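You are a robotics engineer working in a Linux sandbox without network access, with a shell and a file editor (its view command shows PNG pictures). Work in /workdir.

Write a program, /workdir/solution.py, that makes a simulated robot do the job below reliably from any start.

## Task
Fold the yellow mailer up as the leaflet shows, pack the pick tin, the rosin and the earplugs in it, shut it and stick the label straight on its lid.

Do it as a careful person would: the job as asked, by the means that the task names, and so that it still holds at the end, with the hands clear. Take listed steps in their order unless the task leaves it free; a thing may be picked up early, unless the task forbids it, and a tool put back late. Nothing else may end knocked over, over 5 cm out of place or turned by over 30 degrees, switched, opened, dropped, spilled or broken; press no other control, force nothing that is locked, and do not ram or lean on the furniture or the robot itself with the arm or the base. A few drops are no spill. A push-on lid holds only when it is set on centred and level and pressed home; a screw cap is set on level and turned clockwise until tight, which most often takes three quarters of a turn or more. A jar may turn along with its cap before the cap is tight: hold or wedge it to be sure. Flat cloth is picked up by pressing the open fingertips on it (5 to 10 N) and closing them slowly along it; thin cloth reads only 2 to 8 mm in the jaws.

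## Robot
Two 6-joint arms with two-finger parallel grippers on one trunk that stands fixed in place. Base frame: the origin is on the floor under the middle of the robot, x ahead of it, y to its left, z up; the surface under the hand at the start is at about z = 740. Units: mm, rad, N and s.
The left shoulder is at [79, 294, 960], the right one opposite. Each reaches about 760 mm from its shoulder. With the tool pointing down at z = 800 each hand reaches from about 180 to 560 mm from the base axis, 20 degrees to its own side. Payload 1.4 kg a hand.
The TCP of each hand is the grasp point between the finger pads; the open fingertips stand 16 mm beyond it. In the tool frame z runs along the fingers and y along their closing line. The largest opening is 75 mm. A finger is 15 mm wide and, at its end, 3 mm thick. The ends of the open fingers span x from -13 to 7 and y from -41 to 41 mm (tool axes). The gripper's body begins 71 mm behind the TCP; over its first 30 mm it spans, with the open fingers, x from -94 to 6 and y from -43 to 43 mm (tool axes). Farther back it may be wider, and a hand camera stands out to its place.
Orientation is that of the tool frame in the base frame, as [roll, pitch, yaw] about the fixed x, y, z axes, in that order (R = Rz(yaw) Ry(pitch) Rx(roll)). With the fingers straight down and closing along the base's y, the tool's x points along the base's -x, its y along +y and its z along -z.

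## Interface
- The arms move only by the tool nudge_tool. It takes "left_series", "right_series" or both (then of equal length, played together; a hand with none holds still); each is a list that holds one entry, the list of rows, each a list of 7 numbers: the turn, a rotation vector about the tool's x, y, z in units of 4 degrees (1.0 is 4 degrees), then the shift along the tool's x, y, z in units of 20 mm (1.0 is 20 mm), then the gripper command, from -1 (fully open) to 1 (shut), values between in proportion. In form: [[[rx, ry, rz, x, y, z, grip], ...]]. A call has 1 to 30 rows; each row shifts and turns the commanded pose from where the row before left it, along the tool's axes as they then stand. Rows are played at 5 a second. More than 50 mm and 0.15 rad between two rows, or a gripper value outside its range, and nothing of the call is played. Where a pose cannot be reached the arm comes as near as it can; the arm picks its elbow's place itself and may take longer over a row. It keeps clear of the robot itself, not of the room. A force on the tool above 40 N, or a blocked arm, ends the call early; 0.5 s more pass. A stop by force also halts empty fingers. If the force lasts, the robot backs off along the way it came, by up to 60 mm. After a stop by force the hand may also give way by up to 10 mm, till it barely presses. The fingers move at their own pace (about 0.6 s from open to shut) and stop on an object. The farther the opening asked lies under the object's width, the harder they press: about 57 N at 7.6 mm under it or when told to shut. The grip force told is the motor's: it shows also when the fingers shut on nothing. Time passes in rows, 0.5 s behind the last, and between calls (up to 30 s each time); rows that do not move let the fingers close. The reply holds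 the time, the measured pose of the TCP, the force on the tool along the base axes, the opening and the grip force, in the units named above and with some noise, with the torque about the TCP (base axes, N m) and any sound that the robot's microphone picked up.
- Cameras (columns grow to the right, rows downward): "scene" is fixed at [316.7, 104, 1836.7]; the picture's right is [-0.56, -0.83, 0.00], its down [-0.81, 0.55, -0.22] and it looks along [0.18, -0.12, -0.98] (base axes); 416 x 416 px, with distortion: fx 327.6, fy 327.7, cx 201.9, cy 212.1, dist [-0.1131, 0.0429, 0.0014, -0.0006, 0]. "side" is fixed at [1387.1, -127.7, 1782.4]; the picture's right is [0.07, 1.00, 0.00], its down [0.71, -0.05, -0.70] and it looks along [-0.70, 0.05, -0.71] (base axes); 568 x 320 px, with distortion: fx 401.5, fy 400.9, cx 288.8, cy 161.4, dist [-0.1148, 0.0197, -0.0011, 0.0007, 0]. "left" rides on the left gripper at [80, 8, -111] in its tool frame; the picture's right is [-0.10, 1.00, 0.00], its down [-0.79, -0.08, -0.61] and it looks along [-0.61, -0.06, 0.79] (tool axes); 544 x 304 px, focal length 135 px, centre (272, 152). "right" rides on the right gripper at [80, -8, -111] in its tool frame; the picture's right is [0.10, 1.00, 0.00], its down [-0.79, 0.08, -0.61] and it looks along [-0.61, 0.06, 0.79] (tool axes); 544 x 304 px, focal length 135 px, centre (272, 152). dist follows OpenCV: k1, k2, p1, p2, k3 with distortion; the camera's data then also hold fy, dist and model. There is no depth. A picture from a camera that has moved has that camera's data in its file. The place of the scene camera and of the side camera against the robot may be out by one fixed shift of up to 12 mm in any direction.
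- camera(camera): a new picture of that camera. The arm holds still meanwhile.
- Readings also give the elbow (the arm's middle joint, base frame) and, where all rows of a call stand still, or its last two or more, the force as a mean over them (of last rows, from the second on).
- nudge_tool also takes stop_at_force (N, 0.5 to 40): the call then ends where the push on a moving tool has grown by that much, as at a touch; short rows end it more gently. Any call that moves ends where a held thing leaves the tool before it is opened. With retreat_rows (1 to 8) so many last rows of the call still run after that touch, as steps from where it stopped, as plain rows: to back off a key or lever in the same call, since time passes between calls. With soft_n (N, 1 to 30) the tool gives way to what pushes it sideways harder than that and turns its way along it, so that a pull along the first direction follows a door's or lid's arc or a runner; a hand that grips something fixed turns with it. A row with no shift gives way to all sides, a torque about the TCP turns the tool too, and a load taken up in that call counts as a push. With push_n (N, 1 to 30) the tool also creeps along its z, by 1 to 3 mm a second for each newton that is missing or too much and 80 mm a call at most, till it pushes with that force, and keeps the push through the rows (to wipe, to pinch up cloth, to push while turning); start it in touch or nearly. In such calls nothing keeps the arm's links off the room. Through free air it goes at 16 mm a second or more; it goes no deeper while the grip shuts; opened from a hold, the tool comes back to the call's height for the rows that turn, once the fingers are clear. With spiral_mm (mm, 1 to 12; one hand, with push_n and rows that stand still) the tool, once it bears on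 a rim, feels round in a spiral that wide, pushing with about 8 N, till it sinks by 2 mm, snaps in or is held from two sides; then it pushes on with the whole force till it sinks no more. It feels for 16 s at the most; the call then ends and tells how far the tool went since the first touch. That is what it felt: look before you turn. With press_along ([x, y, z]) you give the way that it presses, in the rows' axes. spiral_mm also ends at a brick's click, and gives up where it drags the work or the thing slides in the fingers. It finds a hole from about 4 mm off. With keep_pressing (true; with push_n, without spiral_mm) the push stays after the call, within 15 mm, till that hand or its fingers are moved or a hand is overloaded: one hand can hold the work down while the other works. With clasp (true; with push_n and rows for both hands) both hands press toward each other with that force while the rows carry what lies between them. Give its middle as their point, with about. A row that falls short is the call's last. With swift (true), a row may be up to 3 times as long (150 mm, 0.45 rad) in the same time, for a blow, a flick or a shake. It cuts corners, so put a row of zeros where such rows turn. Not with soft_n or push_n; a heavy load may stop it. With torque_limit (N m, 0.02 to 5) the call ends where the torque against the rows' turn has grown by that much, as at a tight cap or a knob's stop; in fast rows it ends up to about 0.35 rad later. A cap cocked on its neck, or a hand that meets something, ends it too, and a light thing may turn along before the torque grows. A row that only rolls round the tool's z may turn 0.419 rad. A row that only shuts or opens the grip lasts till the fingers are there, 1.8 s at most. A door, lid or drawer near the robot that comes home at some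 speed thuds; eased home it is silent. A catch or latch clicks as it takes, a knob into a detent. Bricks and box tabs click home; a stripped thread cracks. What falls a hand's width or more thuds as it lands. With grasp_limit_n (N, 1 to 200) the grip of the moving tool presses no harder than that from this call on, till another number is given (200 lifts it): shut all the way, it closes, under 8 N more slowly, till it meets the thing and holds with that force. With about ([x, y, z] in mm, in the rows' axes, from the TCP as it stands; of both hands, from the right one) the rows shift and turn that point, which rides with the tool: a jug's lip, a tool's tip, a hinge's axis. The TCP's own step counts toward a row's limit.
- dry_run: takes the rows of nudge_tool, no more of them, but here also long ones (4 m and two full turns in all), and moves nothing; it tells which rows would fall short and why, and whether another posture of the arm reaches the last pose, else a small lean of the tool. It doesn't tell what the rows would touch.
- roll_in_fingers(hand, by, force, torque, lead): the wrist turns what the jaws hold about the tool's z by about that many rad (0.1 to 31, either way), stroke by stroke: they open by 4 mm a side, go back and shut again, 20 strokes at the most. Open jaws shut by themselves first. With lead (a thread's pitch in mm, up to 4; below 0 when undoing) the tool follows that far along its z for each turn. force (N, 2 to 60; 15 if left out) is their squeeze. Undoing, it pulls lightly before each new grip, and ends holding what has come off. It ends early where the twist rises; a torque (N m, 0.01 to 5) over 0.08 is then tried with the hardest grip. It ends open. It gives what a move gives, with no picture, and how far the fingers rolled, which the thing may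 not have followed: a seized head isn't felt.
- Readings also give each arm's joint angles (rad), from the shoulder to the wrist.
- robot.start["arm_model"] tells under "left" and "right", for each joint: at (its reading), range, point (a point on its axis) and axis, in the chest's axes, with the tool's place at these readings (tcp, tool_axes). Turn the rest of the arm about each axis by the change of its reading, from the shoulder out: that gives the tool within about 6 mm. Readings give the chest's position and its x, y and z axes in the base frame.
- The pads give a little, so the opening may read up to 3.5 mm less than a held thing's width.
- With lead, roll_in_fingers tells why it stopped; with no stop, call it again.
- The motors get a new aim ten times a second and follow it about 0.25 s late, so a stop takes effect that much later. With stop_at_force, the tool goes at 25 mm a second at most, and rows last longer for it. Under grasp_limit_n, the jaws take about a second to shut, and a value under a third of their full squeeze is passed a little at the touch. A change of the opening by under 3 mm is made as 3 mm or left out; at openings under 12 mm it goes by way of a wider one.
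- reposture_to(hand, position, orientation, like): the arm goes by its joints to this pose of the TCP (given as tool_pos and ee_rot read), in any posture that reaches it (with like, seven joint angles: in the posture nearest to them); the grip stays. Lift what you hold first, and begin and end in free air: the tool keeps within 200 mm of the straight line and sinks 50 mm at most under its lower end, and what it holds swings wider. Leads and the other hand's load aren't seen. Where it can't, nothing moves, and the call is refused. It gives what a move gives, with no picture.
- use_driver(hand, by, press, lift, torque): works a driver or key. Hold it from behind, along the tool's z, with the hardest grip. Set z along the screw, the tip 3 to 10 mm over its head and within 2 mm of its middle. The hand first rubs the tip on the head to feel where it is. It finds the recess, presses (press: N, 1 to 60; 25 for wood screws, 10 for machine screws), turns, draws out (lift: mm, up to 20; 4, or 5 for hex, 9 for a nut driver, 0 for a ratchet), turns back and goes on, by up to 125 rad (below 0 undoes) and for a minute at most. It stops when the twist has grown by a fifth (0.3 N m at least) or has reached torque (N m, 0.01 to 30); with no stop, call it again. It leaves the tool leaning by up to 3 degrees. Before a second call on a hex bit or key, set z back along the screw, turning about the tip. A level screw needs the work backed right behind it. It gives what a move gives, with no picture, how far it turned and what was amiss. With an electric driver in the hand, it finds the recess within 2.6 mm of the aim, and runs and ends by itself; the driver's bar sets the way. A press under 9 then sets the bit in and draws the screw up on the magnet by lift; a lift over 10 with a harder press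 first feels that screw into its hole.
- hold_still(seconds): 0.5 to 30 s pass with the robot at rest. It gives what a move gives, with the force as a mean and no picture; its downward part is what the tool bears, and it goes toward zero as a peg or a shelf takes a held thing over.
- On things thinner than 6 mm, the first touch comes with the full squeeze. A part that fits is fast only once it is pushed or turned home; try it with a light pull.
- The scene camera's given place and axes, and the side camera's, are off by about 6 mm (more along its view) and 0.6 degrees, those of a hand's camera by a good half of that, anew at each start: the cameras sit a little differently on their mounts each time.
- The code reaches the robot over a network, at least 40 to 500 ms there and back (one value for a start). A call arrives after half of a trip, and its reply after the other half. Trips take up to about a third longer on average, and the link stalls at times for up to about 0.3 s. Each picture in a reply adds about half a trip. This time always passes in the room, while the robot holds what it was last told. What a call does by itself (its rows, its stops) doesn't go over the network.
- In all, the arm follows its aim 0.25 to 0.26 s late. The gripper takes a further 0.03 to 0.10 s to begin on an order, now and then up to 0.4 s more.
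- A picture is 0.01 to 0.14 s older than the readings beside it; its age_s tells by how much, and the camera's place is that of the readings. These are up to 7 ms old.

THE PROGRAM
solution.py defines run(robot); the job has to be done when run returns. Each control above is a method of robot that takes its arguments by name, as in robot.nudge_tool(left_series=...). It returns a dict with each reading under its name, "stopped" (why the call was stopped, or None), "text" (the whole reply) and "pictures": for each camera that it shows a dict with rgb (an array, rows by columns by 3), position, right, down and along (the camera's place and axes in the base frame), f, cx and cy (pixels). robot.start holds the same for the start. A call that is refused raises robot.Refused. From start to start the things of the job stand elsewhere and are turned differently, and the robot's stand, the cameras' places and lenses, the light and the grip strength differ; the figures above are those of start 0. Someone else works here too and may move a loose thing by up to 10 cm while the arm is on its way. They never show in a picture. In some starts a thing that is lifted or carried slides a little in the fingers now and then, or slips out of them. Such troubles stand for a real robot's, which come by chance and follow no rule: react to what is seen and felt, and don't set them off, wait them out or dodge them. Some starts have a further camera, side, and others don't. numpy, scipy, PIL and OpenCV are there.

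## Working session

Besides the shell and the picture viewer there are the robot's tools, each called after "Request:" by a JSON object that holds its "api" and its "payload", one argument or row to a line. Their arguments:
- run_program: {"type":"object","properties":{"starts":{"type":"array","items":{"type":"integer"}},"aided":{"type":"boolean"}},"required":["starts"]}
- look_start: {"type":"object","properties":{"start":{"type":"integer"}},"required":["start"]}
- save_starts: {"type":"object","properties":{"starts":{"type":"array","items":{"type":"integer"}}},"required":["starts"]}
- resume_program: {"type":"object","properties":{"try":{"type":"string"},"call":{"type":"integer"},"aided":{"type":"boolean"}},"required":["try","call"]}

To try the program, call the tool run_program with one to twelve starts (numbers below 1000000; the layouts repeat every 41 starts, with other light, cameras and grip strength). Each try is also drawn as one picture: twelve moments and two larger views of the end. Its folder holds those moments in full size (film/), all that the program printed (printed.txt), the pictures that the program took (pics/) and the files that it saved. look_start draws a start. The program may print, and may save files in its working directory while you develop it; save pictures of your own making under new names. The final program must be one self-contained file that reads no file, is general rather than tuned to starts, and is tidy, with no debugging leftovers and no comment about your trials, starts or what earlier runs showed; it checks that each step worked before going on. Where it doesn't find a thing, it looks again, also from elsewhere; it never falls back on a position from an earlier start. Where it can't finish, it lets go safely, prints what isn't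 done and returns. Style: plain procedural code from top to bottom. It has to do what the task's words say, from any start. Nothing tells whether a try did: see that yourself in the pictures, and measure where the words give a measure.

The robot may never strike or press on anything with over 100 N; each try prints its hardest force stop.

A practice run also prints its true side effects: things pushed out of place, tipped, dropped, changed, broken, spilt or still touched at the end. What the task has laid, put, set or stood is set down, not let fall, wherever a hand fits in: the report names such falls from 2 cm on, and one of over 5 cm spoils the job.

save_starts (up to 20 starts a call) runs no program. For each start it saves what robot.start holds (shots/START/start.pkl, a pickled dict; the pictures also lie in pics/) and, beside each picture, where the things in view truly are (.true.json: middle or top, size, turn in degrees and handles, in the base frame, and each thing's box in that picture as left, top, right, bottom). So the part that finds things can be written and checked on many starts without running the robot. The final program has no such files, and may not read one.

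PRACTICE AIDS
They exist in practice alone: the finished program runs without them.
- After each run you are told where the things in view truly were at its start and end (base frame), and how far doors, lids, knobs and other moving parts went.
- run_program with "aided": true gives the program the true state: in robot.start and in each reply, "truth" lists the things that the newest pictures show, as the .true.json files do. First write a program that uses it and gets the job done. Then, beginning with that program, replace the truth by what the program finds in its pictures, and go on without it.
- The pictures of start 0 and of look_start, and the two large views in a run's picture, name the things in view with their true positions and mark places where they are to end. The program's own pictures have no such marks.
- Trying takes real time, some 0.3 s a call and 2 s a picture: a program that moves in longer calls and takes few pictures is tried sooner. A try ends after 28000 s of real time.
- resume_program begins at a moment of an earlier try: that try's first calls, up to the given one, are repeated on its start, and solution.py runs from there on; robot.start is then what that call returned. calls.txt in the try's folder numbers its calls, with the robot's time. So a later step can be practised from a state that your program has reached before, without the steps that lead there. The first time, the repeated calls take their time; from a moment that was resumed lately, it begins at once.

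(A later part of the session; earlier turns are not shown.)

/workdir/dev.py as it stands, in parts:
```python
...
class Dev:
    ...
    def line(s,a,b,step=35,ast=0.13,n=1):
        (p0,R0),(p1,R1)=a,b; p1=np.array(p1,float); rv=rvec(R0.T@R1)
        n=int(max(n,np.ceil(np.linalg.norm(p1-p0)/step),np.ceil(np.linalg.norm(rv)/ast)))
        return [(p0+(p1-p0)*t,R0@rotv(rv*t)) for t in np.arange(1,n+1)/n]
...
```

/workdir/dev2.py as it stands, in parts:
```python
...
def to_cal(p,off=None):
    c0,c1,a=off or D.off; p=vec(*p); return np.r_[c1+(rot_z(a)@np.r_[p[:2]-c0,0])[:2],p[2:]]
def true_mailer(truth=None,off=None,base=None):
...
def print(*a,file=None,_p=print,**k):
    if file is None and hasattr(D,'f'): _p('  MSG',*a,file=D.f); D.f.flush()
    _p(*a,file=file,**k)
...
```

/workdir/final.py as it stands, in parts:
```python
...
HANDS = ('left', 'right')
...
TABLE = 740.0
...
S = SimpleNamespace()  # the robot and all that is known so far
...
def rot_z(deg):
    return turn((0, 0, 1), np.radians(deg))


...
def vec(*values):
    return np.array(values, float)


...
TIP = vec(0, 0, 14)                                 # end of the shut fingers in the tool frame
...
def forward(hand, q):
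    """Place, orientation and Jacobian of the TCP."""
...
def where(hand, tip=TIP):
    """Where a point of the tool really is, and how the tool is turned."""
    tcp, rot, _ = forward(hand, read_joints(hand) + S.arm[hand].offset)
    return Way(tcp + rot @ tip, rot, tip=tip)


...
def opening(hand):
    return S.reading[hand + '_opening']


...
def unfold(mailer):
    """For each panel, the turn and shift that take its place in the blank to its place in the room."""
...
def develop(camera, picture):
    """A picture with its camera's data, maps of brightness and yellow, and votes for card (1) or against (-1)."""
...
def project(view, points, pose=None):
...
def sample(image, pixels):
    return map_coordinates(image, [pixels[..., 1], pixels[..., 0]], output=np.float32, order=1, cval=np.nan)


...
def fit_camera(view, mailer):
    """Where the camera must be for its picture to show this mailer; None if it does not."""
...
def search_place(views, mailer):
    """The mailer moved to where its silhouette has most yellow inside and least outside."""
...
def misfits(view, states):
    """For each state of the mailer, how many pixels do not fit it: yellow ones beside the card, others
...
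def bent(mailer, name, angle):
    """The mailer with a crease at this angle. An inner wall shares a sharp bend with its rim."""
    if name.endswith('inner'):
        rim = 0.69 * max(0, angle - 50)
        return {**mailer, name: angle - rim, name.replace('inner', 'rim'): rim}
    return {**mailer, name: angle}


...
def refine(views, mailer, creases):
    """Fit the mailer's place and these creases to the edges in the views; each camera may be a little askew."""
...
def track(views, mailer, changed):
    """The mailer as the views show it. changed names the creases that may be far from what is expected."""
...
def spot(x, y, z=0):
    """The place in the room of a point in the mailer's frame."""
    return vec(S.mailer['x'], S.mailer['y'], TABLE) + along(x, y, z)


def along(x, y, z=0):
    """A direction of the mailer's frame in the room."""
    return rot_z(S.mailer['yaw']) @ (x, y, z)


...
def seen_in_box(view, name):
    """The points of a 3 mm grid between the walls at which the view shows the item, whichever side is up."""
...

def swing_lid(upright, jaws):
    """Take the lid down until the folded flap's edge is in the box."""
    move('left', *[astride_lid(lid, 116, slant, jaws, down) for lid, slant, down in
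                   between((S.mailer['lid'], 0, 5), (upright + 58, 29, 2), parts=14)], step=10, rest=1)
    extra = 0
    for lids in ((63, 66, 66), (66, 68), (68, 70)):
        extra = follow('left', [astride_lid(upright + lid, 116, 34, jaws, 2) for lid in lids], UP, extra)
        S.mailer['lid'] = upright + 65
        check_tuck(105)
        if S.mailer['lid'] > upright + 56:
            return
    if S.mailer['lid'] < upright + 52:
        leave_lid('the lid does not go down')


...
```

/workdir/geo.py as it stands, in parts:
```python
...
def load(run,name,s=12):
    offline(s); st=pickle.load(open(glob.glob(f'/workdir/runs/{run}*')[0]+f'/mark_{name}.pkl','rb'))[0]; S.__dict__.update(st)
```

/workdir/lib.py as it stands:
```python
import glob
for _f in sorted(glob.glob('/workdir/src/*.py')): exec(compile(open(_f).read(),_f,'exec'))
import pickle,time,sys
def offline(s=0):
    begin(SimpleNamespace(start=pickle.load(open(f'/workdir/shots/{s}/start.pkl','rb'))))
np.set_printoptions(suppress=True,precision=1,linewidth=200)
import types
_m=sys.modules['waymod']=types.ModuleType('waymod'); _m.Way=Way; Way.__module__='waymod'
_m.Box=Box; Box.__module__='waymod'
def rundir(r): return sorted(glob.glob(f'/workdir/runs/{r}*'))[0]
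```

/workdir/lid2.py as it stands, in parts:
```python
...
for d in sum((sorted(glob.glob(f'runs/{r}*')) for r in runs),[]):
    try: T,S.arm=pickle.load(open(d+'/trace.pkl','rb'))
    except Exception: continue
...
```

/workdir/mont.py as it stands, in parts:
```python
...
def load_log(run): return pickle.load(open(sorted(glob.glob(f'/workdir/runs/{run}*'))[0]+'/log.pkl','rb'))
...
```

View /workdir/v/m.png

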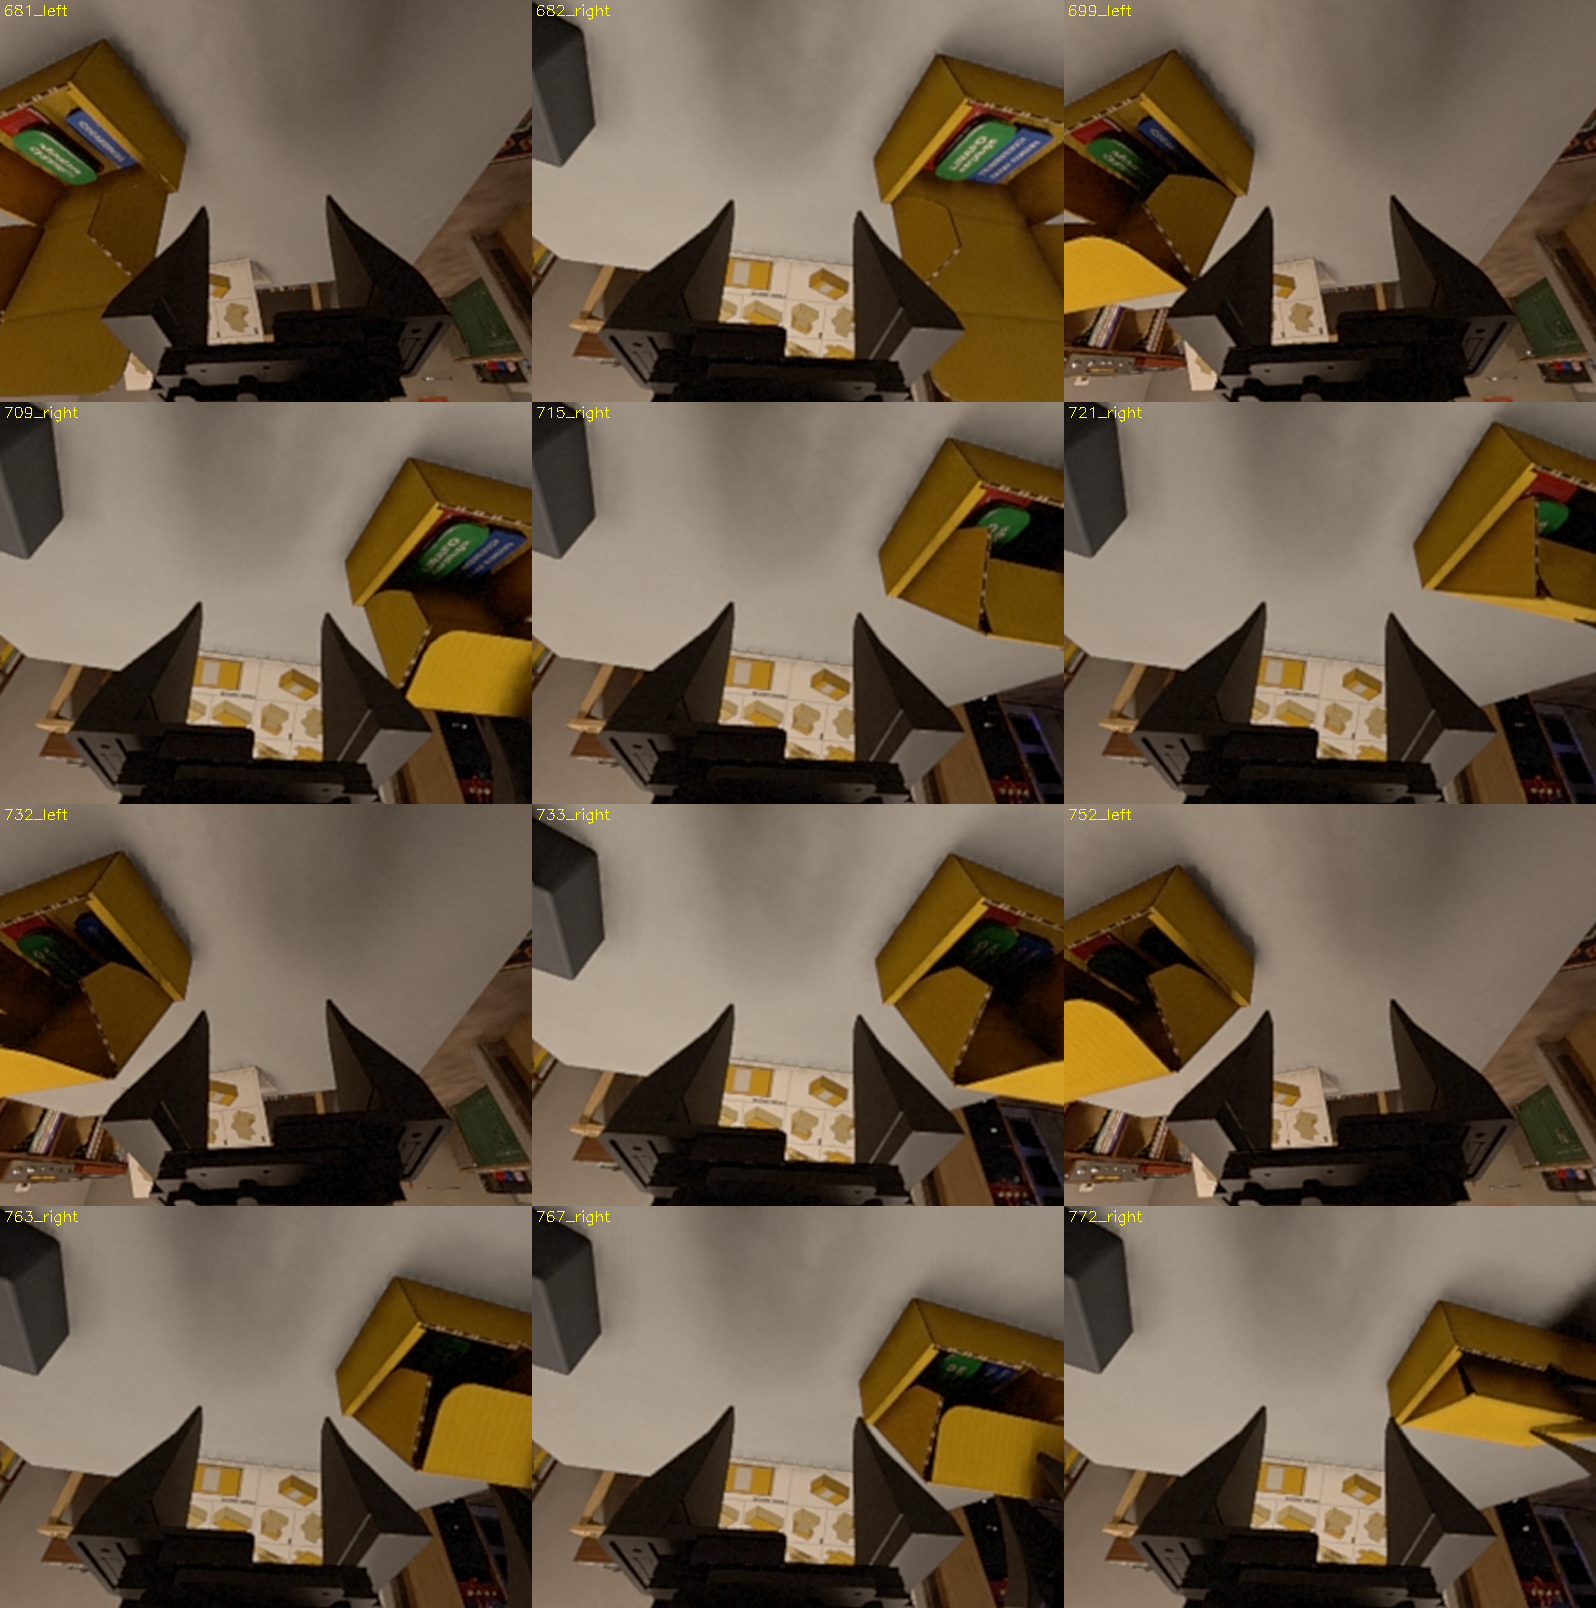

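```bash
cd /workdir; sed -n 140,425p src/20_vision.py
```

```text
    return mask > 0


def camera_pose(view, offset, mount):
    tcp, rot, _ = forward(view.camera, view.joints + offset)
    return tcp + rot @ (view.seat[0] + mount[:3]), rot @ from_vector(mount[3:]) @ view.seat[1]


def snap(camera):
    return develop(camera, S.robot.camera(camera=camera)['pictures'][camera])


def project(view, points, pose=None):
    place, axes = pose or (view.place, view.axes)
    local = (points - place) @ axes
    flat = local[..., :2] / np.maximum(local[..., 2:], 1e-3)
    if view.lens is not None:
        square = np.minimum((flat ** 2).sum(axis=-1, keepdims=True), 1.5)
        flat = flat * (1 + view.lens[0] * square + view.lens[1] * square ** 2)
    return (flat * view.focus + view.centre).clip(-5000, 5000)


def sample(image, pixels):
    return map_coordinates(image, [pixels[..., 1], pixels[..., 0]], output=np.float32, order=1, cval=np.nan)


def peak(strength, steps, reach):
    """For each line of samples, where its strongest edge lies, and how strong it is."""
    best = (strength / (1 + (steps / reach) ** 2)).argmax(axis=1)
    weight = strength ** 2 * (np.abs(np.arange(len(steps)) - best[:, None]) <= 2)
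    return (weight * steps).sum(axis=1) / (weight.sum(axis=1) + 1e-9), strength[np.arange(len(best)), best]


def least_squares(residual, start, spread, scale, rounds=4):
    """Robust fit of parameters that are known to lie near zero by about spread; also gives their doubt."""
    values = start
    for _ in range(rounds):
        miss = residual(values)
        slope = np.array([residual(values + step) - miss for step in np.diag(spread * 1e-3)]).T * 1e3
        weight = 1 / (1 + (miss / scale) ** 2) / scale ** 2
        normal = slope.T @ (slope * weight[:, None]) + np.eye(len(values))
        values = values - spread * np.linalg.solve(normal, slope.T @ (weight * miss) + values / spread)
    return values, spread * np.sqrt(np.diag(np.linalg.inv(normal)))


def outline_in(view, mailer, pose=None):
    """The mailer's visible edge points: their numbers, places in the blank, pixels, outward directions
    in the picture, and whether more card lies behind them."""
    place, axes = pose or (view.place, view.axes)
    middle = placed(mailer, EDGE_PANEL, EDGE_POINT)
    out, up = (placed(mailer, EDGE_PANEL, EDGE_POINT + way) - middle for way in (EDGE_NORMAL, UP))
    lengthwise = np.cross(out, up)
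    across = unit(np.cross(lengthwise, middle - place))
    across *= np.sign((across * out).sum(axis=1))[:, None]
    lift = np.sign(((place - middle) * up).sum(axis=1))[:, None] * CARD / 2
    points = middle + up * lift
    pixels = project(view, points, pose)
    tangent = unit(project(view, points + lengthwise, pose) - pixels)
    normal = project(view, points + across, pose) - pixels
    normal = unit(normal - tangent * (normal * tangent).sum(axis=1)[:, None])
    distance = np.linalg.norm(points - place, axis=1)
    hidden = (card_hits(mailer, place, points) < 1 - 6 / distance).any(axis=0)
    beyond = card_hits(mailer, place, points + across * (2 + distance[:, None] / 100))
    rots, shifts = (np.array(part)[beyond.argmin(axis=0)] for part in zip(*unfold(mailer).values()))
    backed = np.isfinite(beyond.min(axis=0))
    joined = backed & (np.abs(((points - shifts) * rots[:, :, 2]).sum(axis=1)) < 10)
    keep = ~hidden & ~joined & ((points - place) @ axes[:, 2] > 20) & (sample(view.free, pixels) > 0.5)
    return EDGE_PANEL[keep], (EDGE_POINT + UP * lift)[keep], pixels[keep], normal[keep], backed[keep]


def match_outline(view, mailer, reach, pose=None):
    """Find the mailer's edges within reach pixels of where they are expected: the silhouette by the end of
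    the yellow and, from near by, edges in front of more card by the change of shade."""
    numbers, points, pixels, normals, backed = outline_in(view, mailer, pose)
    steps = np.arange(-reach - 2, reach + 3.1, 0.5)
    lines = pixels[:, None] + normals[:, None] * steps[:, None]
    chroma, bright = sample(view.chroma, lines), sample(view.bright, lines)
    yellow = sample(view.yellow, lines) > 0.5
    border = yellow[:, :-10] & ~yellow[:, 10:] & (sample(view.free, lines) > 0.5)[:, 7:-3]
    fall = np.nan_to_num(chroma[:, 3:-7] - chroma[:, 5:-5]).clip(0)
    shade = np.nan_to_num(np.abs(bright[:, 3:-7] - bright[:, 5:-5])) * (reach < 5)
    shift, strength = peak(np.where(backed[:, None], shade * (yellow[:, :-10] & yellow[:, 10:]), fall * border),
                           steps[4:-6], reach)
    good = strength > 8
    return numbers[good], points[good], (pixels + normals * shift[:, None])[good], normals[good]


def fit_camera(view, mailer):
    """Where the camera must be for its picture to show this mailer; None if it does not."""
    def moved(change):
        return view.place + change[:3], from_vector(change[3:]) @ view.axes

    def residual(change):
        return ((project(view, points, moved(change)) - pixels) * normals).sum(axis=1)

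    change = np.zeros(6)
    for reach in (20, 12, 7, 4, 2.5):
        numbers, points, pixels, normals = match_outline(view, mailer, reach, moved(change))
        if len(points) < 50:
            return None
        points = placed(mailer, numbers, points)
        change, _ = least_squares(residual, change, vec(30, 30, 30, 0.1, 0.1, 0.1), reach / 4)
    return moved(change) if np.median(np.abs(residual(change))) < 0.6 else None


def top_view(view, image, height, step):
    """An image laid out on the plane at this height: rows along x from 0, columns along y from -700."""
    x, y = np.meshgrid(np.arange(0, 900, step), np.arange(-700, 700, step), indexing='ij')
    return sample(image, project(view, np.dstack([x, y, np.full(x.shape, height)])))


def best_place(votes, step, outlines, yaws, border):
    """Where in a top view a shape has most votes for it and most against in the border around it.
    outlines gives its polygons for a yaw. Gives the score, up to 1, and x, y and yaw."""
    best = (-1, 0, 0, 0)
    for yaw in yaws:
        polygons = outlines(yaw)
        half = int((max(np.abs(polygon).max() for polygon in polygons) + border) / step) + 2
        shape = np.zeros((2 * half + 1, 2 * half + 1), np.float32)
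        for polygon in polygons:
            cv2.fillPoly(shape, [np.round(polygon[:, 1::-1] / step + half).astype(np.int32)], 1)
        pattern = 2 * shape - cv2.dilate(shape, np.ones((2 * border // step + 1,) * 2))
        padded = cv2.copyMakeBorder(votes.astype(np.float32), half, half, half, half, cv2.BORDER_CONSTANT)
        _, score, _, (column, row) = cv2.minMaxLoc(cv2.matchTemplate(padded, pattern, cv2.TM_CCORR))
        best = max(best, (score / np.abs(pattern).sum(), row * step, column * step - 700, yaw))
    return best


def find_blank(views):
    """The rough place of the flat blank, and how well it fits there."""
    def outlines(yaw):
        return [np.array(panel.outline) @ rot_z(yaw)[:2, :2].T for panel in PANELS.values()]

    votes = sum(np.nan_to_num(top_view(view, view.votes, TABLE, 5)) for view in views)
    score, *place = best_place(np.sign(votes), 5, outlines, range(-180, 180, 3), 25)
    return score, flat_mailer(*place)


def fit_arms(views, mailer):
    """Find the joints' zero errors and the cameras' seats from views of the flat blank.
    Gives the blank's place and the share of the views that agree."""
    def residual(values):
        shift, misses = vec(*values[24:26], 0), []
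        for view, (place, axes) in seen:
            own = values[:12] if view.camera == 'left' else values[12:24]
            model, model_axes = camera_pose(view, own[:6], own[6:])
            place, axes = middle + shift + rot_z(values[26]) @ (place - middle), rot_z(values[26]) @ axes
            misses += [place - model + 170 * (axes - model_axes)[:, 2], 250 * to_vector(axes @ model_axes.T)]
        return np.concatenate(misses)

    middle = vec(mailer['x'], mailer['y'], 0)
    seen = [(view, pose) for view in views if (pose := fit_camera(view, mailer))]
    if min(sum(view.camera == hand for view, _ in seen) for hand in HANDS) < 4:
        return mailer, 0
    own = [0.02, 0.015, 0.015, 0.03, 0.03, 0.03, 2, 2, 2, 0.007, 0.007, 0.007]
    values, spread = np.zeros(27), vec(*own, *own, 30, 30, 5)
    for scale in (20, 5, 1.5):
        values, _ = least_squares(residual, values, spread, scale, rounds=2)
    for hand, own in zip(HANDS, (values[:12], values[12:24])):
        S.arm[hand].goal = S.arm[hand].goal + own[:6] - S.arm[hand].offset
        S.arm[hand].offset, S.arm[hand].mount = own[:6], own[6:]
    agree = np.mean(np.abs(residual(values)).reshape(-1, 6).max(axis=1) < 6)
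    return flat_mailer(*(vec(mailer['x'], mailer['y'], mailer['yaw']) + values[24:])), agree


def search_place(views, mailer):
    """The mailer moved to where its silhouette has most yellow inside and least outside."""
    start = best = vec(mailer['x'], mailer['y'], mailer['yaw'])
    for step, count in ((20, 6), (6, 3)):
        mailer = {**mailer, **dict(zip(('x', 'y', 'yaw'), best))}
        shifts, turns = np.arange(-count, count + 1) * step, np.arange(-count, count + 1) * step / 4
        places = best + np.array(list(itertools.product(shifts, shifts, turns)))
        scores = -np.linalg.norm((places - start) * (1, 1, 3), axis=1) / 3000
        for view in views:
            numbers, points, _, normals, backed = (part[::3] for part in outline_in(view, mailer))
            local = placed({**mailer, 'x': 0, 'y': 0, 'yaw': 0}, numbers, points)
            points = np.tile([local @ rot_z(best[2] + angle).T for angle in turns], (len(shifts) ** 2, 1, 1))
            pixels = project(view, points + (places * (1, 1, 0))[:, None])
            votes = np.pad(cv2.GaussianBlur(view.votes, (0, 0), step / 5), 1)
            for side in (-1, 1):
                at = (pixels + side * step / 3 * normals + 1.5).astype(int).clip(0, np.array(votes.shape[::-1]) - 1)
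                scores += votes[at[..., 1], at[..., 0]] @ np.where(backed, 0.5, -side) / 400
        best = places[scores.argmax()]
    return {**mailer, **dict(zip(('x', 'y', 'yaw'), best))}


def misfits(view, states):
    """For each state of the mailer, how many pixels do not fit it: yellow ones beside the card, others
    on it, and ones of another shade than the rest of their panel. Only where the states differ is looked."""
    points = np.array([placed(state, EDGE_PANEL, EDGE_POINT) for state in states])
    moving = np.ptp(points, axis=0).max(axis=1) > 1
    region = np.zeros(view.bright.shape, np.uint8)
    cv2.fillConvexPoly(region, cv2.convexHull(project(view, points[:, moving]).reshape(-1, 2).astype(np.int32)), 1)
    rows, columns = np.nonzero(cv2.dilate(region, np.ones((9, 9))) & view.free & (view.bright > 30))
    stride = len(rows) // 1200 + 1
    rows, columns = rows[::stride], columns[::stride]
    rays = np.column_stack([(np.column_stack([columns, rows]) - view.centre) / view.focus, np.ones(len(rows))])
    yellow, shade, counts = view.yellow[rows, columns], np.log(view.bright[rows, columns]), []
    for state in states:
        hits = card_hits(state, view.place, view.place + rays @ view.axes.T)
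        panels = np.where(np.isfinite(hits.min(axis=0)), hits.argmin(axis=0), -1)
        counts.append(np.sum((panels >= 0) != yellow, dtype=float))
        for panel in np.unique(panels[yellow & (panels >= 0)]):
            own = shade[yellow & (panels == panel)]
            counts[-1] += (np.abs(own - np.median(own)) / 0.3).clip(0, 1).sum()
    return stride * np.array(counts)


def lines_seen(view, mailer):
    """How many of the edge points that lie in front of more card show there as a line or a change of shade."""
    _, _, pixels, normals, backed = outline_in(view, mailer)
    lines = pixels[backed, None] + normals[backed, None] * np.arange(-3, 4)[:, None]
    on_card = (sample(view.yellow, lines[:, ::6]) > 0.5).all(axis=1)
    contrast = np.ptp(np.log(sample(view.bright, lines[on_card]) + 10), axis=1)
    return np.interp(contrast, (0.08, 0.3), (0, 1)).sum()


def bent(mailer, name, angle):
    """The mailer with a crease at this angle. An inner wall shares a sharp bend with its rim."""
    if name.endswith('inner'):
        rim = 0.69 * max(0, angle - 50)
        return {**mailer, name: angle - rim, name.replace('inner', 'rim'): rim}
    return {**mailer, name: angle}


def search_creases(views, mailer, names):
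    """The mailer with these creases at the angles that fit the views best."""
    for name in names:
        states = [bent(mailer, name, angle) for angle in range(*SWINGS.get(name.split()[-1], (0, 111)), 6)]
        if name.endswith('outer'):
            states = [bent(state, name.replace('outer', 'inner'), angle)
                      for state in states[:17:2] for angle in range(0, 181, 20)]
        if name == 'lid' and 'tuck' in names:
            states = [bent(state, 'tuck', angle) for state in states for angle in range(10, 111, 20)]
        costs = sum(misfits(view, [mailer] + states) for view in views)
        if name.endswith('wing'):   # its silhouette is much the same from 55 to 95 degrees
            costs -= [22 * sum(lines_seen(view, state) for view in views) for state in [mailer] + states]
        mailer = states[costs[1:].argmin()] if costs[1:].min() < costs[0] - 20 else mailer
    return mailer


def refine(views, mailer, creases):
    """Fit the mailer's place and these creases to the edges in the views; each camera may be a little askew."""
    def changed(values):
        return {**mailer, **{name: mailer[name] + value for name, value in zip(names, values)}}

    def poses(values):
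        askew = values[len(names):].reshape(-1, 3)
        return [(view.place, from_vector(vector) @ view.axes) for view, vector in zip(views, askew)]

    def residual(values):
        return np.concatenate([
            ((project(view, placed(changed(values), numbers, points), pose) - pixels) * normals).sum(axis=1)
            for view, pose, (numbers, points, pixels, normals) in zip(views, poses(values), matches)])

    names = ['x', 'y', 'yaw', *creases]
    spread = vec(8, 8, 3, *[4] * len(creases), *[0.001] * 3 * len(views))
    values = np.zeros(len(spread))
    for reach in (8, 4, 2.5):
        matches = [match_outline(view, changed(values), reach, pose) for view, pose in zip(views, poses(values))]
        values, _ = least_squares(residual, values, spread, max(1, reach / 3), rounds=2)
    return changed(values)


def agreement(views, mailer):
    """The share of the mailer's silhouette that is seen where it should be."""
    seen = expected = 0
    for view in views:
        _, _, pixels, normals, backed = outline_in(view, mailer)
        inside, outside = (sample(view.votes, pixels + side * 3 * normals) for side in (-1, 1))
        seen, expected = seen + np.sum(~backed & (inside > 0) & (outside <= 0)), expected + np.sum(~backed)
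    return seen / (expected + 20)


def track(views, mailer, changed):
    """The mailer as the views show it. changed names the creases that may be far from what is expected."""
    mailer = refine(views, search_place(views, mailer), ())
    for _ in range(3):
        before, mailer = mailer, search_creases(views, mailer, changed)
        if mailer is before:
            break
        mailer = refine(views, search_place(views, mailer), ())
    loose = [name for name in (*changed, 'front', 'back') if abs(mailer[name]) > 10]
    if mailer['back'] > 30:
        loose.append('lid')
    return refine(views, mailer, list(dict.fromkeys(loose)))
```

```bash
cd /workdir; cat > tk2.py <<'E'
import sys; runs=sys.argv[1:]; sys.argv=['x']
exec(open('/workdir/dev2.py').read())
rows=[]
for d in sum((sorted(glob.glob(f'runs/{r}*')) for r in runs),[]):
    try: L=pickle.load(open(d+'/log.pkl','rb'))
    except Exception: continue
    out=[]
    for e in L:
        if e['by']=='glance' and e['cam']=='right' and e['off']:
            S.reading=e['reading']; S.arm=e['arm']; S.mailer=dict(e['mailer']); S.things=e['things']
            v=develop(e['cam'],e['pic']); t=true_mailer(e['truth'],e['off'],e['mailer'])
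            if t['lid']>30: continue
            m=track([v],S.mailer,['lid'])
            rot,shift=unfold(m)['lid']
            o,_,i=(where('left',TIP+(5,-opening('left')/2,0)).point-shift)@rot-(248.3,0,0)
            f=np.degrees(np.arctan2(i,o))+2
            st=[bent(m,'tuck',a) for a in range(80,150,2)]
            c=misfits(v,st); a=80+2*c.argmin()
            m2=refine([v],bent(m,'tuck',a),['lid','tuck'])
            m3=refine([v],m,['lid','tuck'])
            out.append(f"T{t['lid']:.0f}/{t['tuck']:.0f} l{m['lid']:.0f} f{f:.0f} s{a} r{m2['tuck']:.0f} r{m3['tuck']:.0f}")
            rows.append((t['lid'],t['tuck'],m['lid'],f,a,m2['tuck'],m3['tuck'],m2['lid']))
    print(d[5:],' | '.join(out),flush=True)
R=np.array(rows); print('lid',np.mean(R[:,2]-R[:,0]).round(1),np.std(R[:,2]-R[:,0]).round(1),np.std(R[:,7]-R[:,0]).round(1))
for k in range(3,7): print(k,np.mean(R[:,k]-R[:,1]).round(1),np.std(R[:,k]-R[:,1]).round(1),np.abs(R[:,k]-R[:,1]).max().round(1))
E
(python tk2.py 101 095 > a.txt 2>&1 & python tk2.py 094 > b.txt 2>&1; wait); cat a.txt b.txt
```

```text
101_start128 T11/115 l11 f117 s134 r131 r117
101_start133 T12/113 l11 f112 s80 r80 r114 | T11/124 l12 f121 s148 r137 r119
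101_start142 T12/106 l12 f111 s144 r145 r107 | T10/115 l3 f121 s86 r83 r117
101_start144 T10/115 l8 f110 s144 r145 r120
101_start145 T10/116 l12 f116 s144 r142 r116
101_start148 T8/119 l9 f113 s138 r133 r119 | T7/126 l7 f120 s142 r135 r124
101_start158 T11/112 l7 f116 s132 r131 r114 | T10/117 l4 f121 s148 r143 r118
101_start160 T10/113 l8 f116 s142 r139 r115 | T10/120 l9 f122 s130 r127 r120
lid -1.3 2.7 2.0
3 0.5 4.3 6.2
4 15.5 21.0 38.1
5 12.3 21.1 39.2
6 0.8 2.0 4.3
Traceback (most recent call last):
  File "/workdir/tk2.py", line 24, in <module>
    R=np.array(rows); print('lid',np.mean(R[:,2]-R[:,0]).round(1),np.std(R[:,2]-R[:,0]).round(1),np.std(R[:,7]-R[:,0]).round(1))
                                          ~^^^^^
IndexError: too many indices for array: array is 1-dimensional, but 2 were indexed
```

```bash
cd /workdir; cat > lid3.py <<'E'
import sys; runs=sys.argv[1:]; sys.argv=['x']
exec(open('/workdir/dev2.py').read())
for d in sum((sorted(glob.glob(f'runs/{r}*')) for r in runs),[]):
    try: T,S.arm=pickle.load(open(d+'/trace.pkl','rb'))
    except Exception: continue
    E=[e for e in T if 'swing_lid' in e['st'] and 'leave' not in e['st']][:12]
    if not E: continue
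    out=[]
    for e in E:
        m=e['m']; h=e['left']; R=rot_z(-m['yaw']); t,r,J=forward('left',h['q']); g,gr,_=forward('left',h['goal']); x=R@(t+r@TIP-g-gr@TIP); w=R@h['want']
        out.append(f"{m['lid']:.0f}/{m['tuck']:.0f} e{x[0]:.0f},{x[2]:.0f} w{-w[2]:.0f}")
    m=E[0]['m']; print(d[5:].replace('start',''),f"W{m['left wing']:.0f},{m['right wing']:.0f} d{E[0]['model']['x']-m['x']:.0f},{E[0]['model']['y']-m['y']:.0f}",' | '.join(out))
E
python lid3.py 101 095 094
```

```text
101_128 W89,92 d2,5 45/128 e8,7 w2 | 52/128 e7,6 w2 | 57/127 e6,6 w3 | 61/124 e3,2 w3
101_133 W93,93 d2,5 44/132 e8,10 w2 | 50/132 e8,9 w2 | 54/132 e7,11 w3 | 58/130 e4,6 w4
101_142 W90,92 d4,-2 49/124 e5,5 w2 | 56/123 e3,3 w2 | 61/122 e2,4 w2 | 63/121 e1,1 w3
101_144 W88,89 d-3,3 50/120 e8,8 w2 | 60/117 e5,4 w2 | 66/113 e2,1 w2 | 67/113 e1,0 w3
101_145 W90,89 d3,3 43/130 e8,8 w2 | 49/132 e8,10 w2 | 54/131 e6,8 w3 | 59/130 e4,4 w4
101_148 W92,94 d9,-0 40/135 e11,10 w2 | 46/135 e11,11 w2 | 51/135 e9,10 w3 | 54/133 e7,7 w4
101_158 W88,92 d1,7 47/124 e8,10 w2 | 54/122 e6,8 w2 | 64/116 e1,4 w3 | 66/115 e1,1 w3
101_160 W88,92 d1,5 50/125 e7,7 w2 | 59/122 e4,4 w2 | 67/118 e1,2 w2 | 68/118 e-0,0 w3
095_43 W91,90 d3,2 41/132 e12,8 w2 | 48/132 e10,7 w2 | 53/132 e9,6 w3 | 55/131 e8,4 w3 | 57/130 e9,3 w4 | 63/127 e5,0 w4
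095_46 W95,90 d-13,4 62/110 e3,2 w2 | 68/109 e1,1 w2 | 73/105 e-0,-0 w2 | 73/105 e-0,-0 w2
095_48 W88,94 d5,7 40/132 e10,9 w2 | 48/132 e9,8 w2 | 50/132 e9,10 w3 | 54/131 e7,7 w4 | 61/127 e4,-1 w4 | 67/125 e2,-2 w4
095_52 W88,93 d2,5 47/126 e9,9 w2 | 54/125 e7,6 w2 | 62/121 e3,4 w3 | 64/120 e2,2 w3
095_53 W88,89 d2,4 46/126 e8,8 w2 | 52/126 e7,7 w2 | 58/123 e4,7 w3 | 62/121 e2,3 w3
095_55 W88,90 d-0,5 46/128 e9,8 w2 | 53/128 e7,7 w2 | 61/126 e4,4 w3 | 62/125 e3,3 w3
095_58 W89,91 d0,2 46/127 e9,8 w2 | 52/126 e6,6 w2 | 59/124 e4,5 w3 | 62/122 e2,2 w3
095_68 W91,91 d2,0 49/126 e7,6 w2 | 56/126 e5,5 w2 | 62/123 e3,4 w2 | 65/122 e1,1 w3
095_85 W90,90 d-1,3 46/125 e8,5 w2 | 54/125 e6,4 w2 | 61/123 e3,1 w2 | 61/123 e4,1 w2
095_97 W88,91 d3,3 45/128 e6,9 w2 | 51/128 e6,9 w2 | 56/127 e3,8 w3 | 62/124 e-0,2 w4
094_39 W90,92 d3,-0 47/130 e10,8 w2 | 53/130 e9,9 w2 | 61/127 e5,6 w3 | 65/125 e2,3 w4
094_41 W89,88 d0,4 44/126 e7,9 w2 | 52/125 e6,6 w2 | 57/124 e3,6 w3 | 60/122 e2,3 w3
094_42 W88,89 d-2,7 50/120 e5,7 w2 | 58/118 e4,4 w2 | 65/113 e1,2 w2 | 65/113 e1,1 w3
094_44 W90,89 d-0,6 46/127 e8,8 w2 | 53/126 e6,6 w2 | 60/125 e4,4 w3 | 62/124 e3,3 w3
094_45 W89,89 d3,2 46/128 e8,7 w2 | 52/128 e8,6 w2 | 57/127 e5,6 w3 | 61/125 e4,2 w3
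094_47 W90,93 d2,4 49/122 e5,7 w2 | 57/121 e3,6 w2 | 66/115 e-1,0 w3 | 66/115 e-1,1 w3
094_49 W88,94 d5,2 41/132 e10,6 w2 | 47/131 e9,6 w2 | 50/132 e9,6 w3 | 51/131 e8,5 w3 | 55/129 e7,3 w4 | 62/126 e3,-0 w4
094_50 W93,89 d-3,3 52/124 e5,4 w2 | 58/124 e5,4 w2 | 62/123 e4,3 w2 | 63/122 e4,3 w3
094_54 W91,93 d3,2 46/130 e9,8 w2 | 51/130 e8,8 w2 | 58/128 e6,7 w3 | 60/127 e4,4 w4
094_56 W89,92 d1,-0 48/126 e7,9 w2 | 55/126 e5,7 w2 | 62/123 e2,4 w3 | 65/122 e1,2 w3
094_57 W92,89 d2,-1 47/129 e8,6 w2 | 53/128 e7,5 w2 | 58/127 e5,6 w3 | 60/126 e3,4 w3
094_66 W92,88 d12,-1 34/135 e13,14 w2 | 39/134 e13,16 w2 | 41/135 e14,19 w4 | 41/134 e14,19 w5 | 42/134 e16,18 w5 | 45/135 e16,19 w5 | 45/135 e17,19 w5 | 47/135 e17,20 w5 | 62/126 e4,2 w2 | 67/126 e4,2 w2 | 71/124 e4,4 w2 | 72/124 e3,2 w3
```

```bash
cd /workdir; cat w144.py | head -40; cat runs/102_start156/pics/593_right.json; cat build.py
```

```text
import sys; sys.argv=['x']
exec(open('/workdir/mont.py').read())
import json
L=load_log('101_start144'); es=[e for e in L if e['tag']=='left wing' and e['cam'] in HANDS][:2]
def views_of(a):
    out=[]
    for e,n in zip(es,(a,a+1)):
        S.reading=e['reading']; S.arm=e['arm']
        j=json.load(open(f"runs/100_start144/pics/{n}_{e['cam']}.json")); j['rgb']=cv2.imread(f"runs/100_start144/pics/{n}_{e['cam']}.png")[...,::-1]
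        v0=develop(e['cam'],e['pic']); v=develop(e['cam'],dict(e['pic'],rgb=j['rgb']))
        A=lambda p:Rotation.from_matrix(np.array([p['right'],p['down'],p['along']]).T).as_matrix()
        v.place=v0.place+vec(*j['position'])-vec(*e['pic']['position']); v.axes=v0.axes@A(e['pic']).T@A(j); out.append(v)
    return out
if __name__=='__main__':
    m=dict(es[0]['mailer']); print(state(m)); ims=[]
    for a in (720,742,762,784):
        V=views_of(a); m['left wing']=88
        m0=refine(V,search_place(V,m),())
        st=[bent(m0,'left wing',x) for x in range(-24,111,6)]
        for v in V: print(v.camera,misfits(v,[m0]+st).astype(int).tolist())
        m=track(V,m,['left wing']); print(a,state(m),agreement(V,m))
        row=[]
        for v in V:
            im=(255*(v.rgb/255)**.6).astype('u1').copy(); im=cv2.resize(im,None,fx=2,fy=2,interpolation=cv2.INTER_CUBIC)
            for u in outline_in(v,m)[2]*2+.5: cv2.circle(im,(int(u[0]),int(u[1])),1,(0,0,255),-1)
            row.append(im[60:540,80:560] if v.camera=='left' else im[60:540,560:1040])
            if v.camera=='right': row.append(cv2.resize(np.dstack([v.yellow*255,v.free*100,(v.bright>30)*255]).astype('u1'),None,fx=2,fy=2)[60:540,560:1040])
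        ims.append(np.hstack(row))
    cv2.imwrite('v/m.png',np.vstack(ims[::3])[...,::-1])
{"position": [288.4, -236.7, 989.1], "right": [-0.3052, 0.9519, -0.0254], "down": [0.4698, 0.1738, 0.8655], "along": [0.8283, 0.2522, -0.5003], "f": 135.0, "cx": 272.0, "cy": 152.0, "age_s": 0.028}import glob
s=''.join(open(f).read() for f in sorted(glob.glob('/workdir/src/*.py')))
s=''.join(l for l in s.splitlines(True) if not l.strip().startswith("snap('"))
open('/workdir/final.py','w').write(s); print(s.count('\n'),'lines; longest',max(map(len,s.split('\n'))))
```

```bash
cd /workdir; cat > w156.py <<'E'
import sys; sys.argv=['x']
exec(open('/workdir/mont.py').read())
import json
L=load_log('101_start144'); es=[e for e in L if e['tag']=='left wing' and e['cam'] in HANDS][:2]
def view_of(run,n,cam):
    e=es[cam=='right']; S.reading=e['reading']; S.arm=e['arm']
    j=json.load(open(f"runs/{run}/pics/{n}_{cam}.json")); j['rgb']=cv2.imread(f"runs/{run}/pics/{n}_{cam}.png")[...,::-1]
    v=develop(cam,dict(e['pic'],rgb=j['rgb']))
    v.place=vec(*j['position']); v.axes=Rotation.from_matrix(np.array([j['right'],j['down'],j['along']]).T).as_matrix(); return v
ims=[]
base=dict(es[0]['mailer'])
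for n,ch in ((593,{'left wing':0,'right wing':0}),(618,{'left wing':0,'right wing':0}),(641,{'left wing':0,'right wing':0}),(682,{'left wing':90,'right wing':90}),(709,{'left wing':90,'right wing':90,'lid':9,'tuck':116}),(733,{'left wing':90,'right wing':90,'lid':28,'tuck':60})):
    row=[]
    for k,cam in ((n-1,'left'),(n,'right')):
        if not os.path.exists(f'runs/102_start156/pics/{k}_{cam}.png'): row.append(np.zeros((300,400,3),'u1')); continue
        v=view_of('102_start156',k,cam); m={**base,'lid':0,'tuck':0,**ch}
        m=refine([v],search_place([v],m),()); p=fit_camera(v,m)
        if p: v.place,v.axes=p
        S.mailer=m
        # top views at the height of the tin's top, and earplugs' top
        X,Y=np.meshgrid(np.arange(75,-75,-.5),np.arange(100,-100,-.5),indexing='ij')
        P_=spot(0,0,19)+np.dstack([X,Y])@(along(1,0),along(0,1))
        px=project(v,P_); im=np.dstack([sample(c,px) for c in np.moveaxis(v.rgb,2,0)]); im=(255*(np.nan_to_num(im)/255)**.6).astype('u1').copy()
        for x in (57.5,-57.5,-37.5): cv2.line(im,(0,int((75-x)*2)),(400,int((75-x)*2)),(0,255,255),1)
        cv2.putText(im,f'{k} {bool(p)}',(3,15),0,.5,(255,255,255)); row.append(im)
    ims.append(np.vstack(row))
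cv2.imwrite('v/m.png',np.vstack([np.hstack(ims[:3]),np.hstack(ims[3:])])[...,::-1])
E
python w156.py
```

```text
(no output)
```

View /workdir/v/m.png

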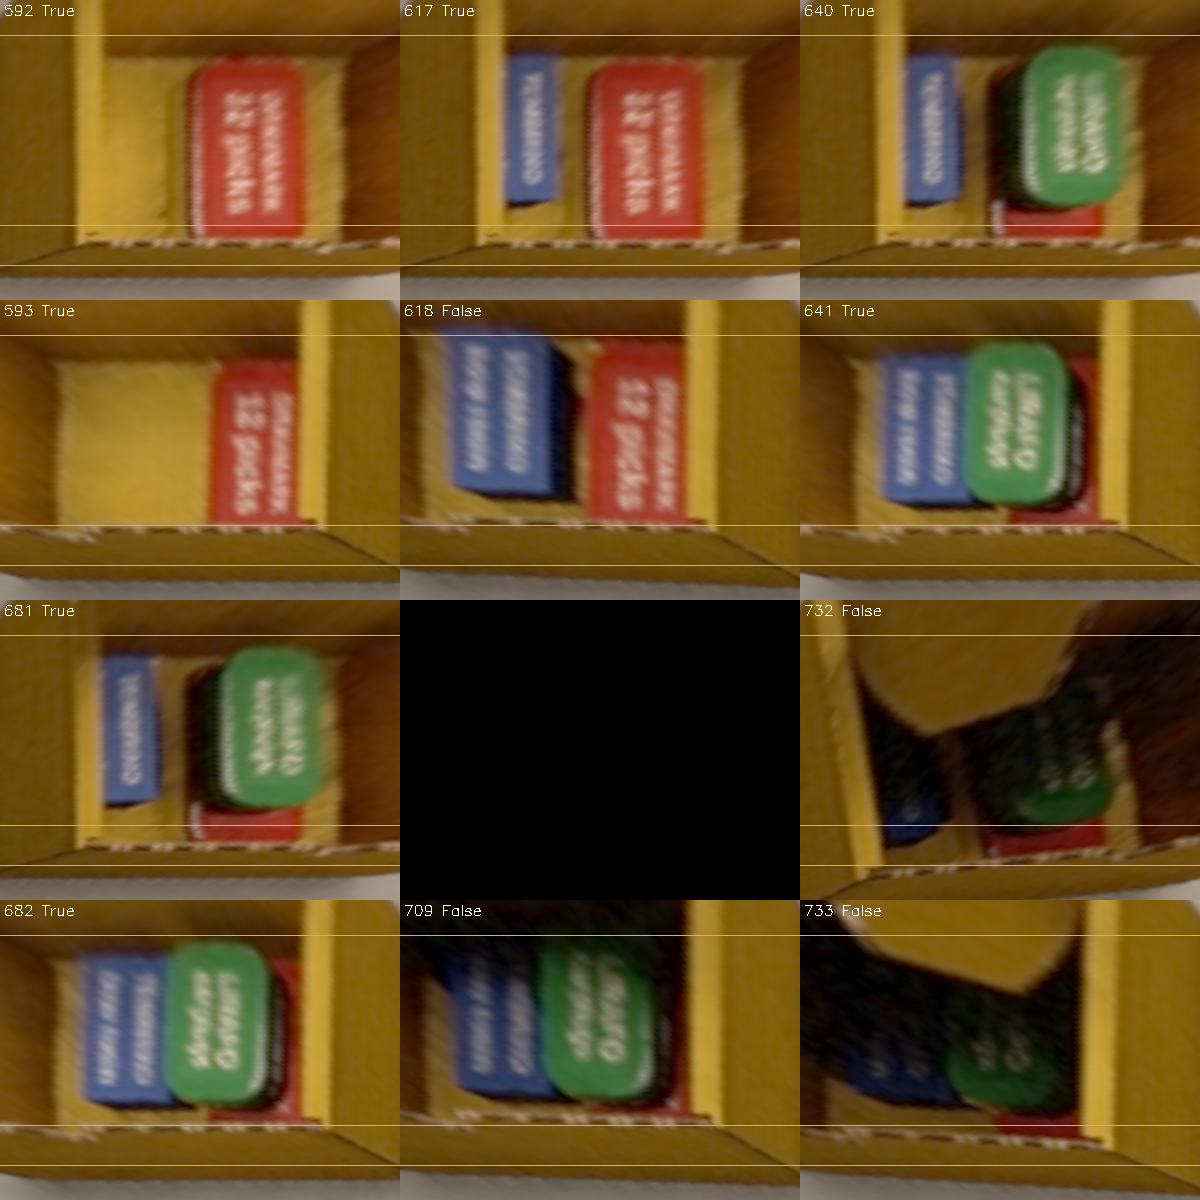

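```bash
cd /workdir; for d in runs/101_* runs/095_* runs/094_*; do echo -n "${d#runs/} "; grep -a "in box pick tin" $d/out.txt | head -1 | cut -c19-60 | tr '\n' ' '; grep -a "; *earplugs" $d/out.txt | sed 's/.*pick tin \(\[[^]]*\]\) yaw \([-0-9.]*\).*/\1 \2/' | tr '\n' ' '; echo; done
cat > tin.py <<'E'
import sys; runs=sys.argv[1:]; sys.argv=['x']
exec(open('/workdir/dev2.py').read())
for d in sum((sorted(glob.glob(f'runs/{r}*')) for r in runs),[]):
    try: L=pickle.load(open(d+'/log.pkl','rb'))
    except Exception: continue
    out=[]
    es=[e for e in L if e['cam'] in HANDS and e['by']=='observe' or e['by']=='<listcomp>']
    for a,b in zip(L,L[1:]):
        if a['cam']=='left' and b['cam']=='right' and b['n']==a['n']+1 and 'pick tin' not in a['things'] and 'rosin' in a['things'] and a['mailer'].get('right outer',0)>80:
            V=[]
            for e in (a,b):
                S.reading=e['reading']; S.arm=e['arm']; S.mailer=dict(e['mailer']); V.append(develop(e['cam'],e['pic']))
            S.mailer=track(V,S.mailer,[]); m=true_mailer(b['truth'],b['off'],b['mailer'])
            p=rot_z(-m['yaw'])@(to_cal(b['truth']['pick tin']['centre'],b['off'])-(m['x'],m['y'],TABLE))
            out.append(f"true back end {p[0]+47.5:.1f} seen "+' '.join(f"{seen_in_box(v,'pick tin')[:,0].max(initial=-99)}" for v in V))
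    print(d[5:],*out)
E
python tin.py 101
```

```text
101_start128  [10.2, -24.4, 11.0] tilt 0 seen True [10.0, -26.0, 11.0] 0.0 [7.0, -27.0, 11.0] 0.0 [8.0, -28.0, 11.0] 0.0 
101_start133  [10.0, -28.0, 11.0] tilt 0 seen True [10.0, -27.0, 11.0] -1.0 [8.0, -28.0, 11.0] -1.0 [9.0, -29.0, 11.0] -1.0 
101_start142  [8.1, -27.3, 11.0] tilt 0 seen True [8.0, -26.0, 11.0] -1.0 [7.0, -27.0, 11.0] -1.0 [8.0, -27.0, 11.0] -1.0 
101_start144  [10.0, -23.0, 11.0] tilt 0 seen True [10.0, -28.0, 11.0] 0.0 [7.0, -26.0, 11.0] -2.0 [33.0, -1.0, 11.0] -21.0 
101_start145  [1.5, -26.0, 11.0] tilt 0 seen True [1.0, -29.0, 11.0] -1.0 [-1.0, -30.0, 11.0] -2.0 [13.0, -14.0, 11.0] -18.0 
101_start148  [10.1, -26.4, 11.0] tilt 0 seen True [10.0, -26.0, 11.0] -1.0 [10.0, -28.0, 11.0] 0.0 [10.0, -28.0, 11.0] 0.0 
101_start158  [4.0, -26.0, 11.0] tilt 0 seen True [4.0, -26.0, 11.0] 0.0 [3.0, -26.0, 11.0] -1.0 [2.0, -26.0, 11.0] -1.0 
101_start160  [10.0, -25.0, 11.0] tilt 0 seen True [10.0, -30.0, 11.0] 0.0 [7.0, -30.0, 11.0] -1.0 [7.0, -31.0, 11.0] -1.0 
095_start43  [5.0, -30.0, 11.0] tilt 0 seen True [5.0, -30.0, 11.0] 0.0 [4.0, -31.0, 11.0] -2.0 [5.0, -32.0, 11.0] -1.0 
095_start46  [9.6, -25.2, 11.0] tilt 0 seen True [11.0, -26.0, 11.0] -1.0 [5.0, -30.0, 11.0] -2.0 [6.0, -32.0, 11.0] -3.0 
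095_start48  [10.0, -25.0, 11.0] tilt 0 seen True [10.0, -25.0, 11.0] 0.0 [8.0, -26.0, 11.0] -1.0 [8.0, -27.0, 11.0] -1.0 
095_start51 
095_start52  [10.5, -28.2, 11.0] tilt 0 seen True [11.0, -28.0, 11.0] 0.0 [5.0, -30.0, 11.0] -2.0 [6.0, -30.0, 11.0] -1.0 
095_start53  [2.1, -27.1, 11.0] tilt 0 seen True [2.0, -27.0, 11.0] -1.0 [-0.0, -27.0, 11.0] -1.0 [0.0, -29.0, 11.0] -2.0 
095_start55  [9.5, -27.2, 11.0] tilt 0 seen True [10.0, -28.0, 11.0] -1.0 [7.0, -28.0, 11.0] -1.0 [8.0, -29.0, 11.0] -2.0 
095_start58  [10.2, -24.4, 11.0] tilt 0 seen True [10.0, -24.0, 11.0] -1.0 [6.0, -24.0, 11.0] -2.0 [7.0, -25.0, 11.0] -1.0 
095_start68  [10.0, -28.4, 11.0] tilt 0 seen True [10.0, -28.0, 11.0] -1.0 [8.0, -28.0, 11.0] -1.0 [9.0, -29.0, 11.0] 0.0 
095_start76 
095_start85  [8.5, -25.9, 11.0] tilt 0 seen True [8.0, -26.0, 11.0] 0.0 [6.0, -27.0, 11.0] -1.0 [7.0, -27.0, 11.0] 0.0 
095_start97  [4.4, -23.9, 11.0] tilt 0 seen True [4.0, -25.0, 11.0] 0.0 [5.0, -24.0, 11.0] 0.0 [4.0, -24.0, 11.0] -1.0 
094_start39  [4.5, -30.1, 11.0] tilt 0 seen True [5.0, -33.0, 11.0] 0.0 [3.0, -34.0, 11.0] -1.0 [4.0, -35.0, 11.0] -1.0 
094_start41  [9.1, -25.3, 11.0] tilt 0 seen True [9.0, -25.0, 11.0] -1.0 [9.0, -26.0, 11.0] -1.0 [9.0, -26.0, 11.0] -2.0 
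094_start42  [9.4, -24.8, 11.0] tilt 0 seen True [9.0, -25.0, 11.0] 0.0 [7.0, -25.0, 11.0] -1.0 [8.0, -26.0, 11.0] -1.0 
094_start44  [10.0, -28.0, 11.0] tilt 0 seen True [10.0, -30.0, 11.0] 1.0 [8.0, -30.0, 11.0] 0.0 [8.0, -30.0, 11.0] 1.0 
094_start45  [10.3, -24.8, 11.0] tilt 0 seen True [10.0, -28.0, 11.0] 3.0 [5.0, -28.0, 11.0] 2.0 [6.0, -29.0, 11.0] 2.0 
094_start47  [10.1, -27.4, 11.0] tilt 0 seen True [10.0, -27.0, 11.0] 0.0 [8.0, -28.0, 11.0] -1.0 [8.0, -28.0, 11.0] 0.0 
094_start49  [10.6, -22.2, 11.0] tilt 0 seen True [11.0, -22.0, 11.0] -1.0 [7.0, -24.0, 11.0] -2.0 [8.0, -25.0, 11.0] -1.0 
094_start50  [5.9, -25.8, 11.0] tilt 0 seen True [6.0, -27.0, 11.0] -1.0 [-1.0, -25.0, 11.0] -4.0 [1.0, -26.0, 11.0] -4.0 
094_start54  [1.5, -29.0, 11.0] tilt 0 seen True [2.0, -30.0, 11.0] -1.0 [1.0, -30.0, 11.0] 0.0 [2.0, -32.0, 11.0] -1.0 
094_start56  [4.5, -28.9, 11.0] tilt 0 seen True [5.0, -29.0, 11.0] -1.0 [4.0, -28.0, 11.0] -2.0 [4.0, -29.0, 11.0] -2.0 
094_start57  [9.5, -28.8, 11.0] tilt 0 seen True [10.0, -29.0, 11.0] -1.0 [7.0, -29.0, 11.0] -1.0 [7.0, -30.0, 11.0] 0.0 
094_start66  [9.1, -26.3, 11.0] tilt 0 seen True [9.0, -31.0, 11.0] -1.0 [-2.0, -30.0, 11.0] -1.0 [-1.0, -32.0, 11.0] -1.0 
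101_start128 true back end 57.7 seen 45 48
101_start133 true back end 57.5 seen 42 54
101_start142 true back end 55.6 seen 45 51
101_start144 true back end 57.5 seen 45 54
101_start145 true back end 49.0 seen 45 48
101_start148 true back end 57.6 seen 45 54
101_start158 true back end 51.5 seen 42 51
101_start160 true back end 57.5 seen 48 51
```

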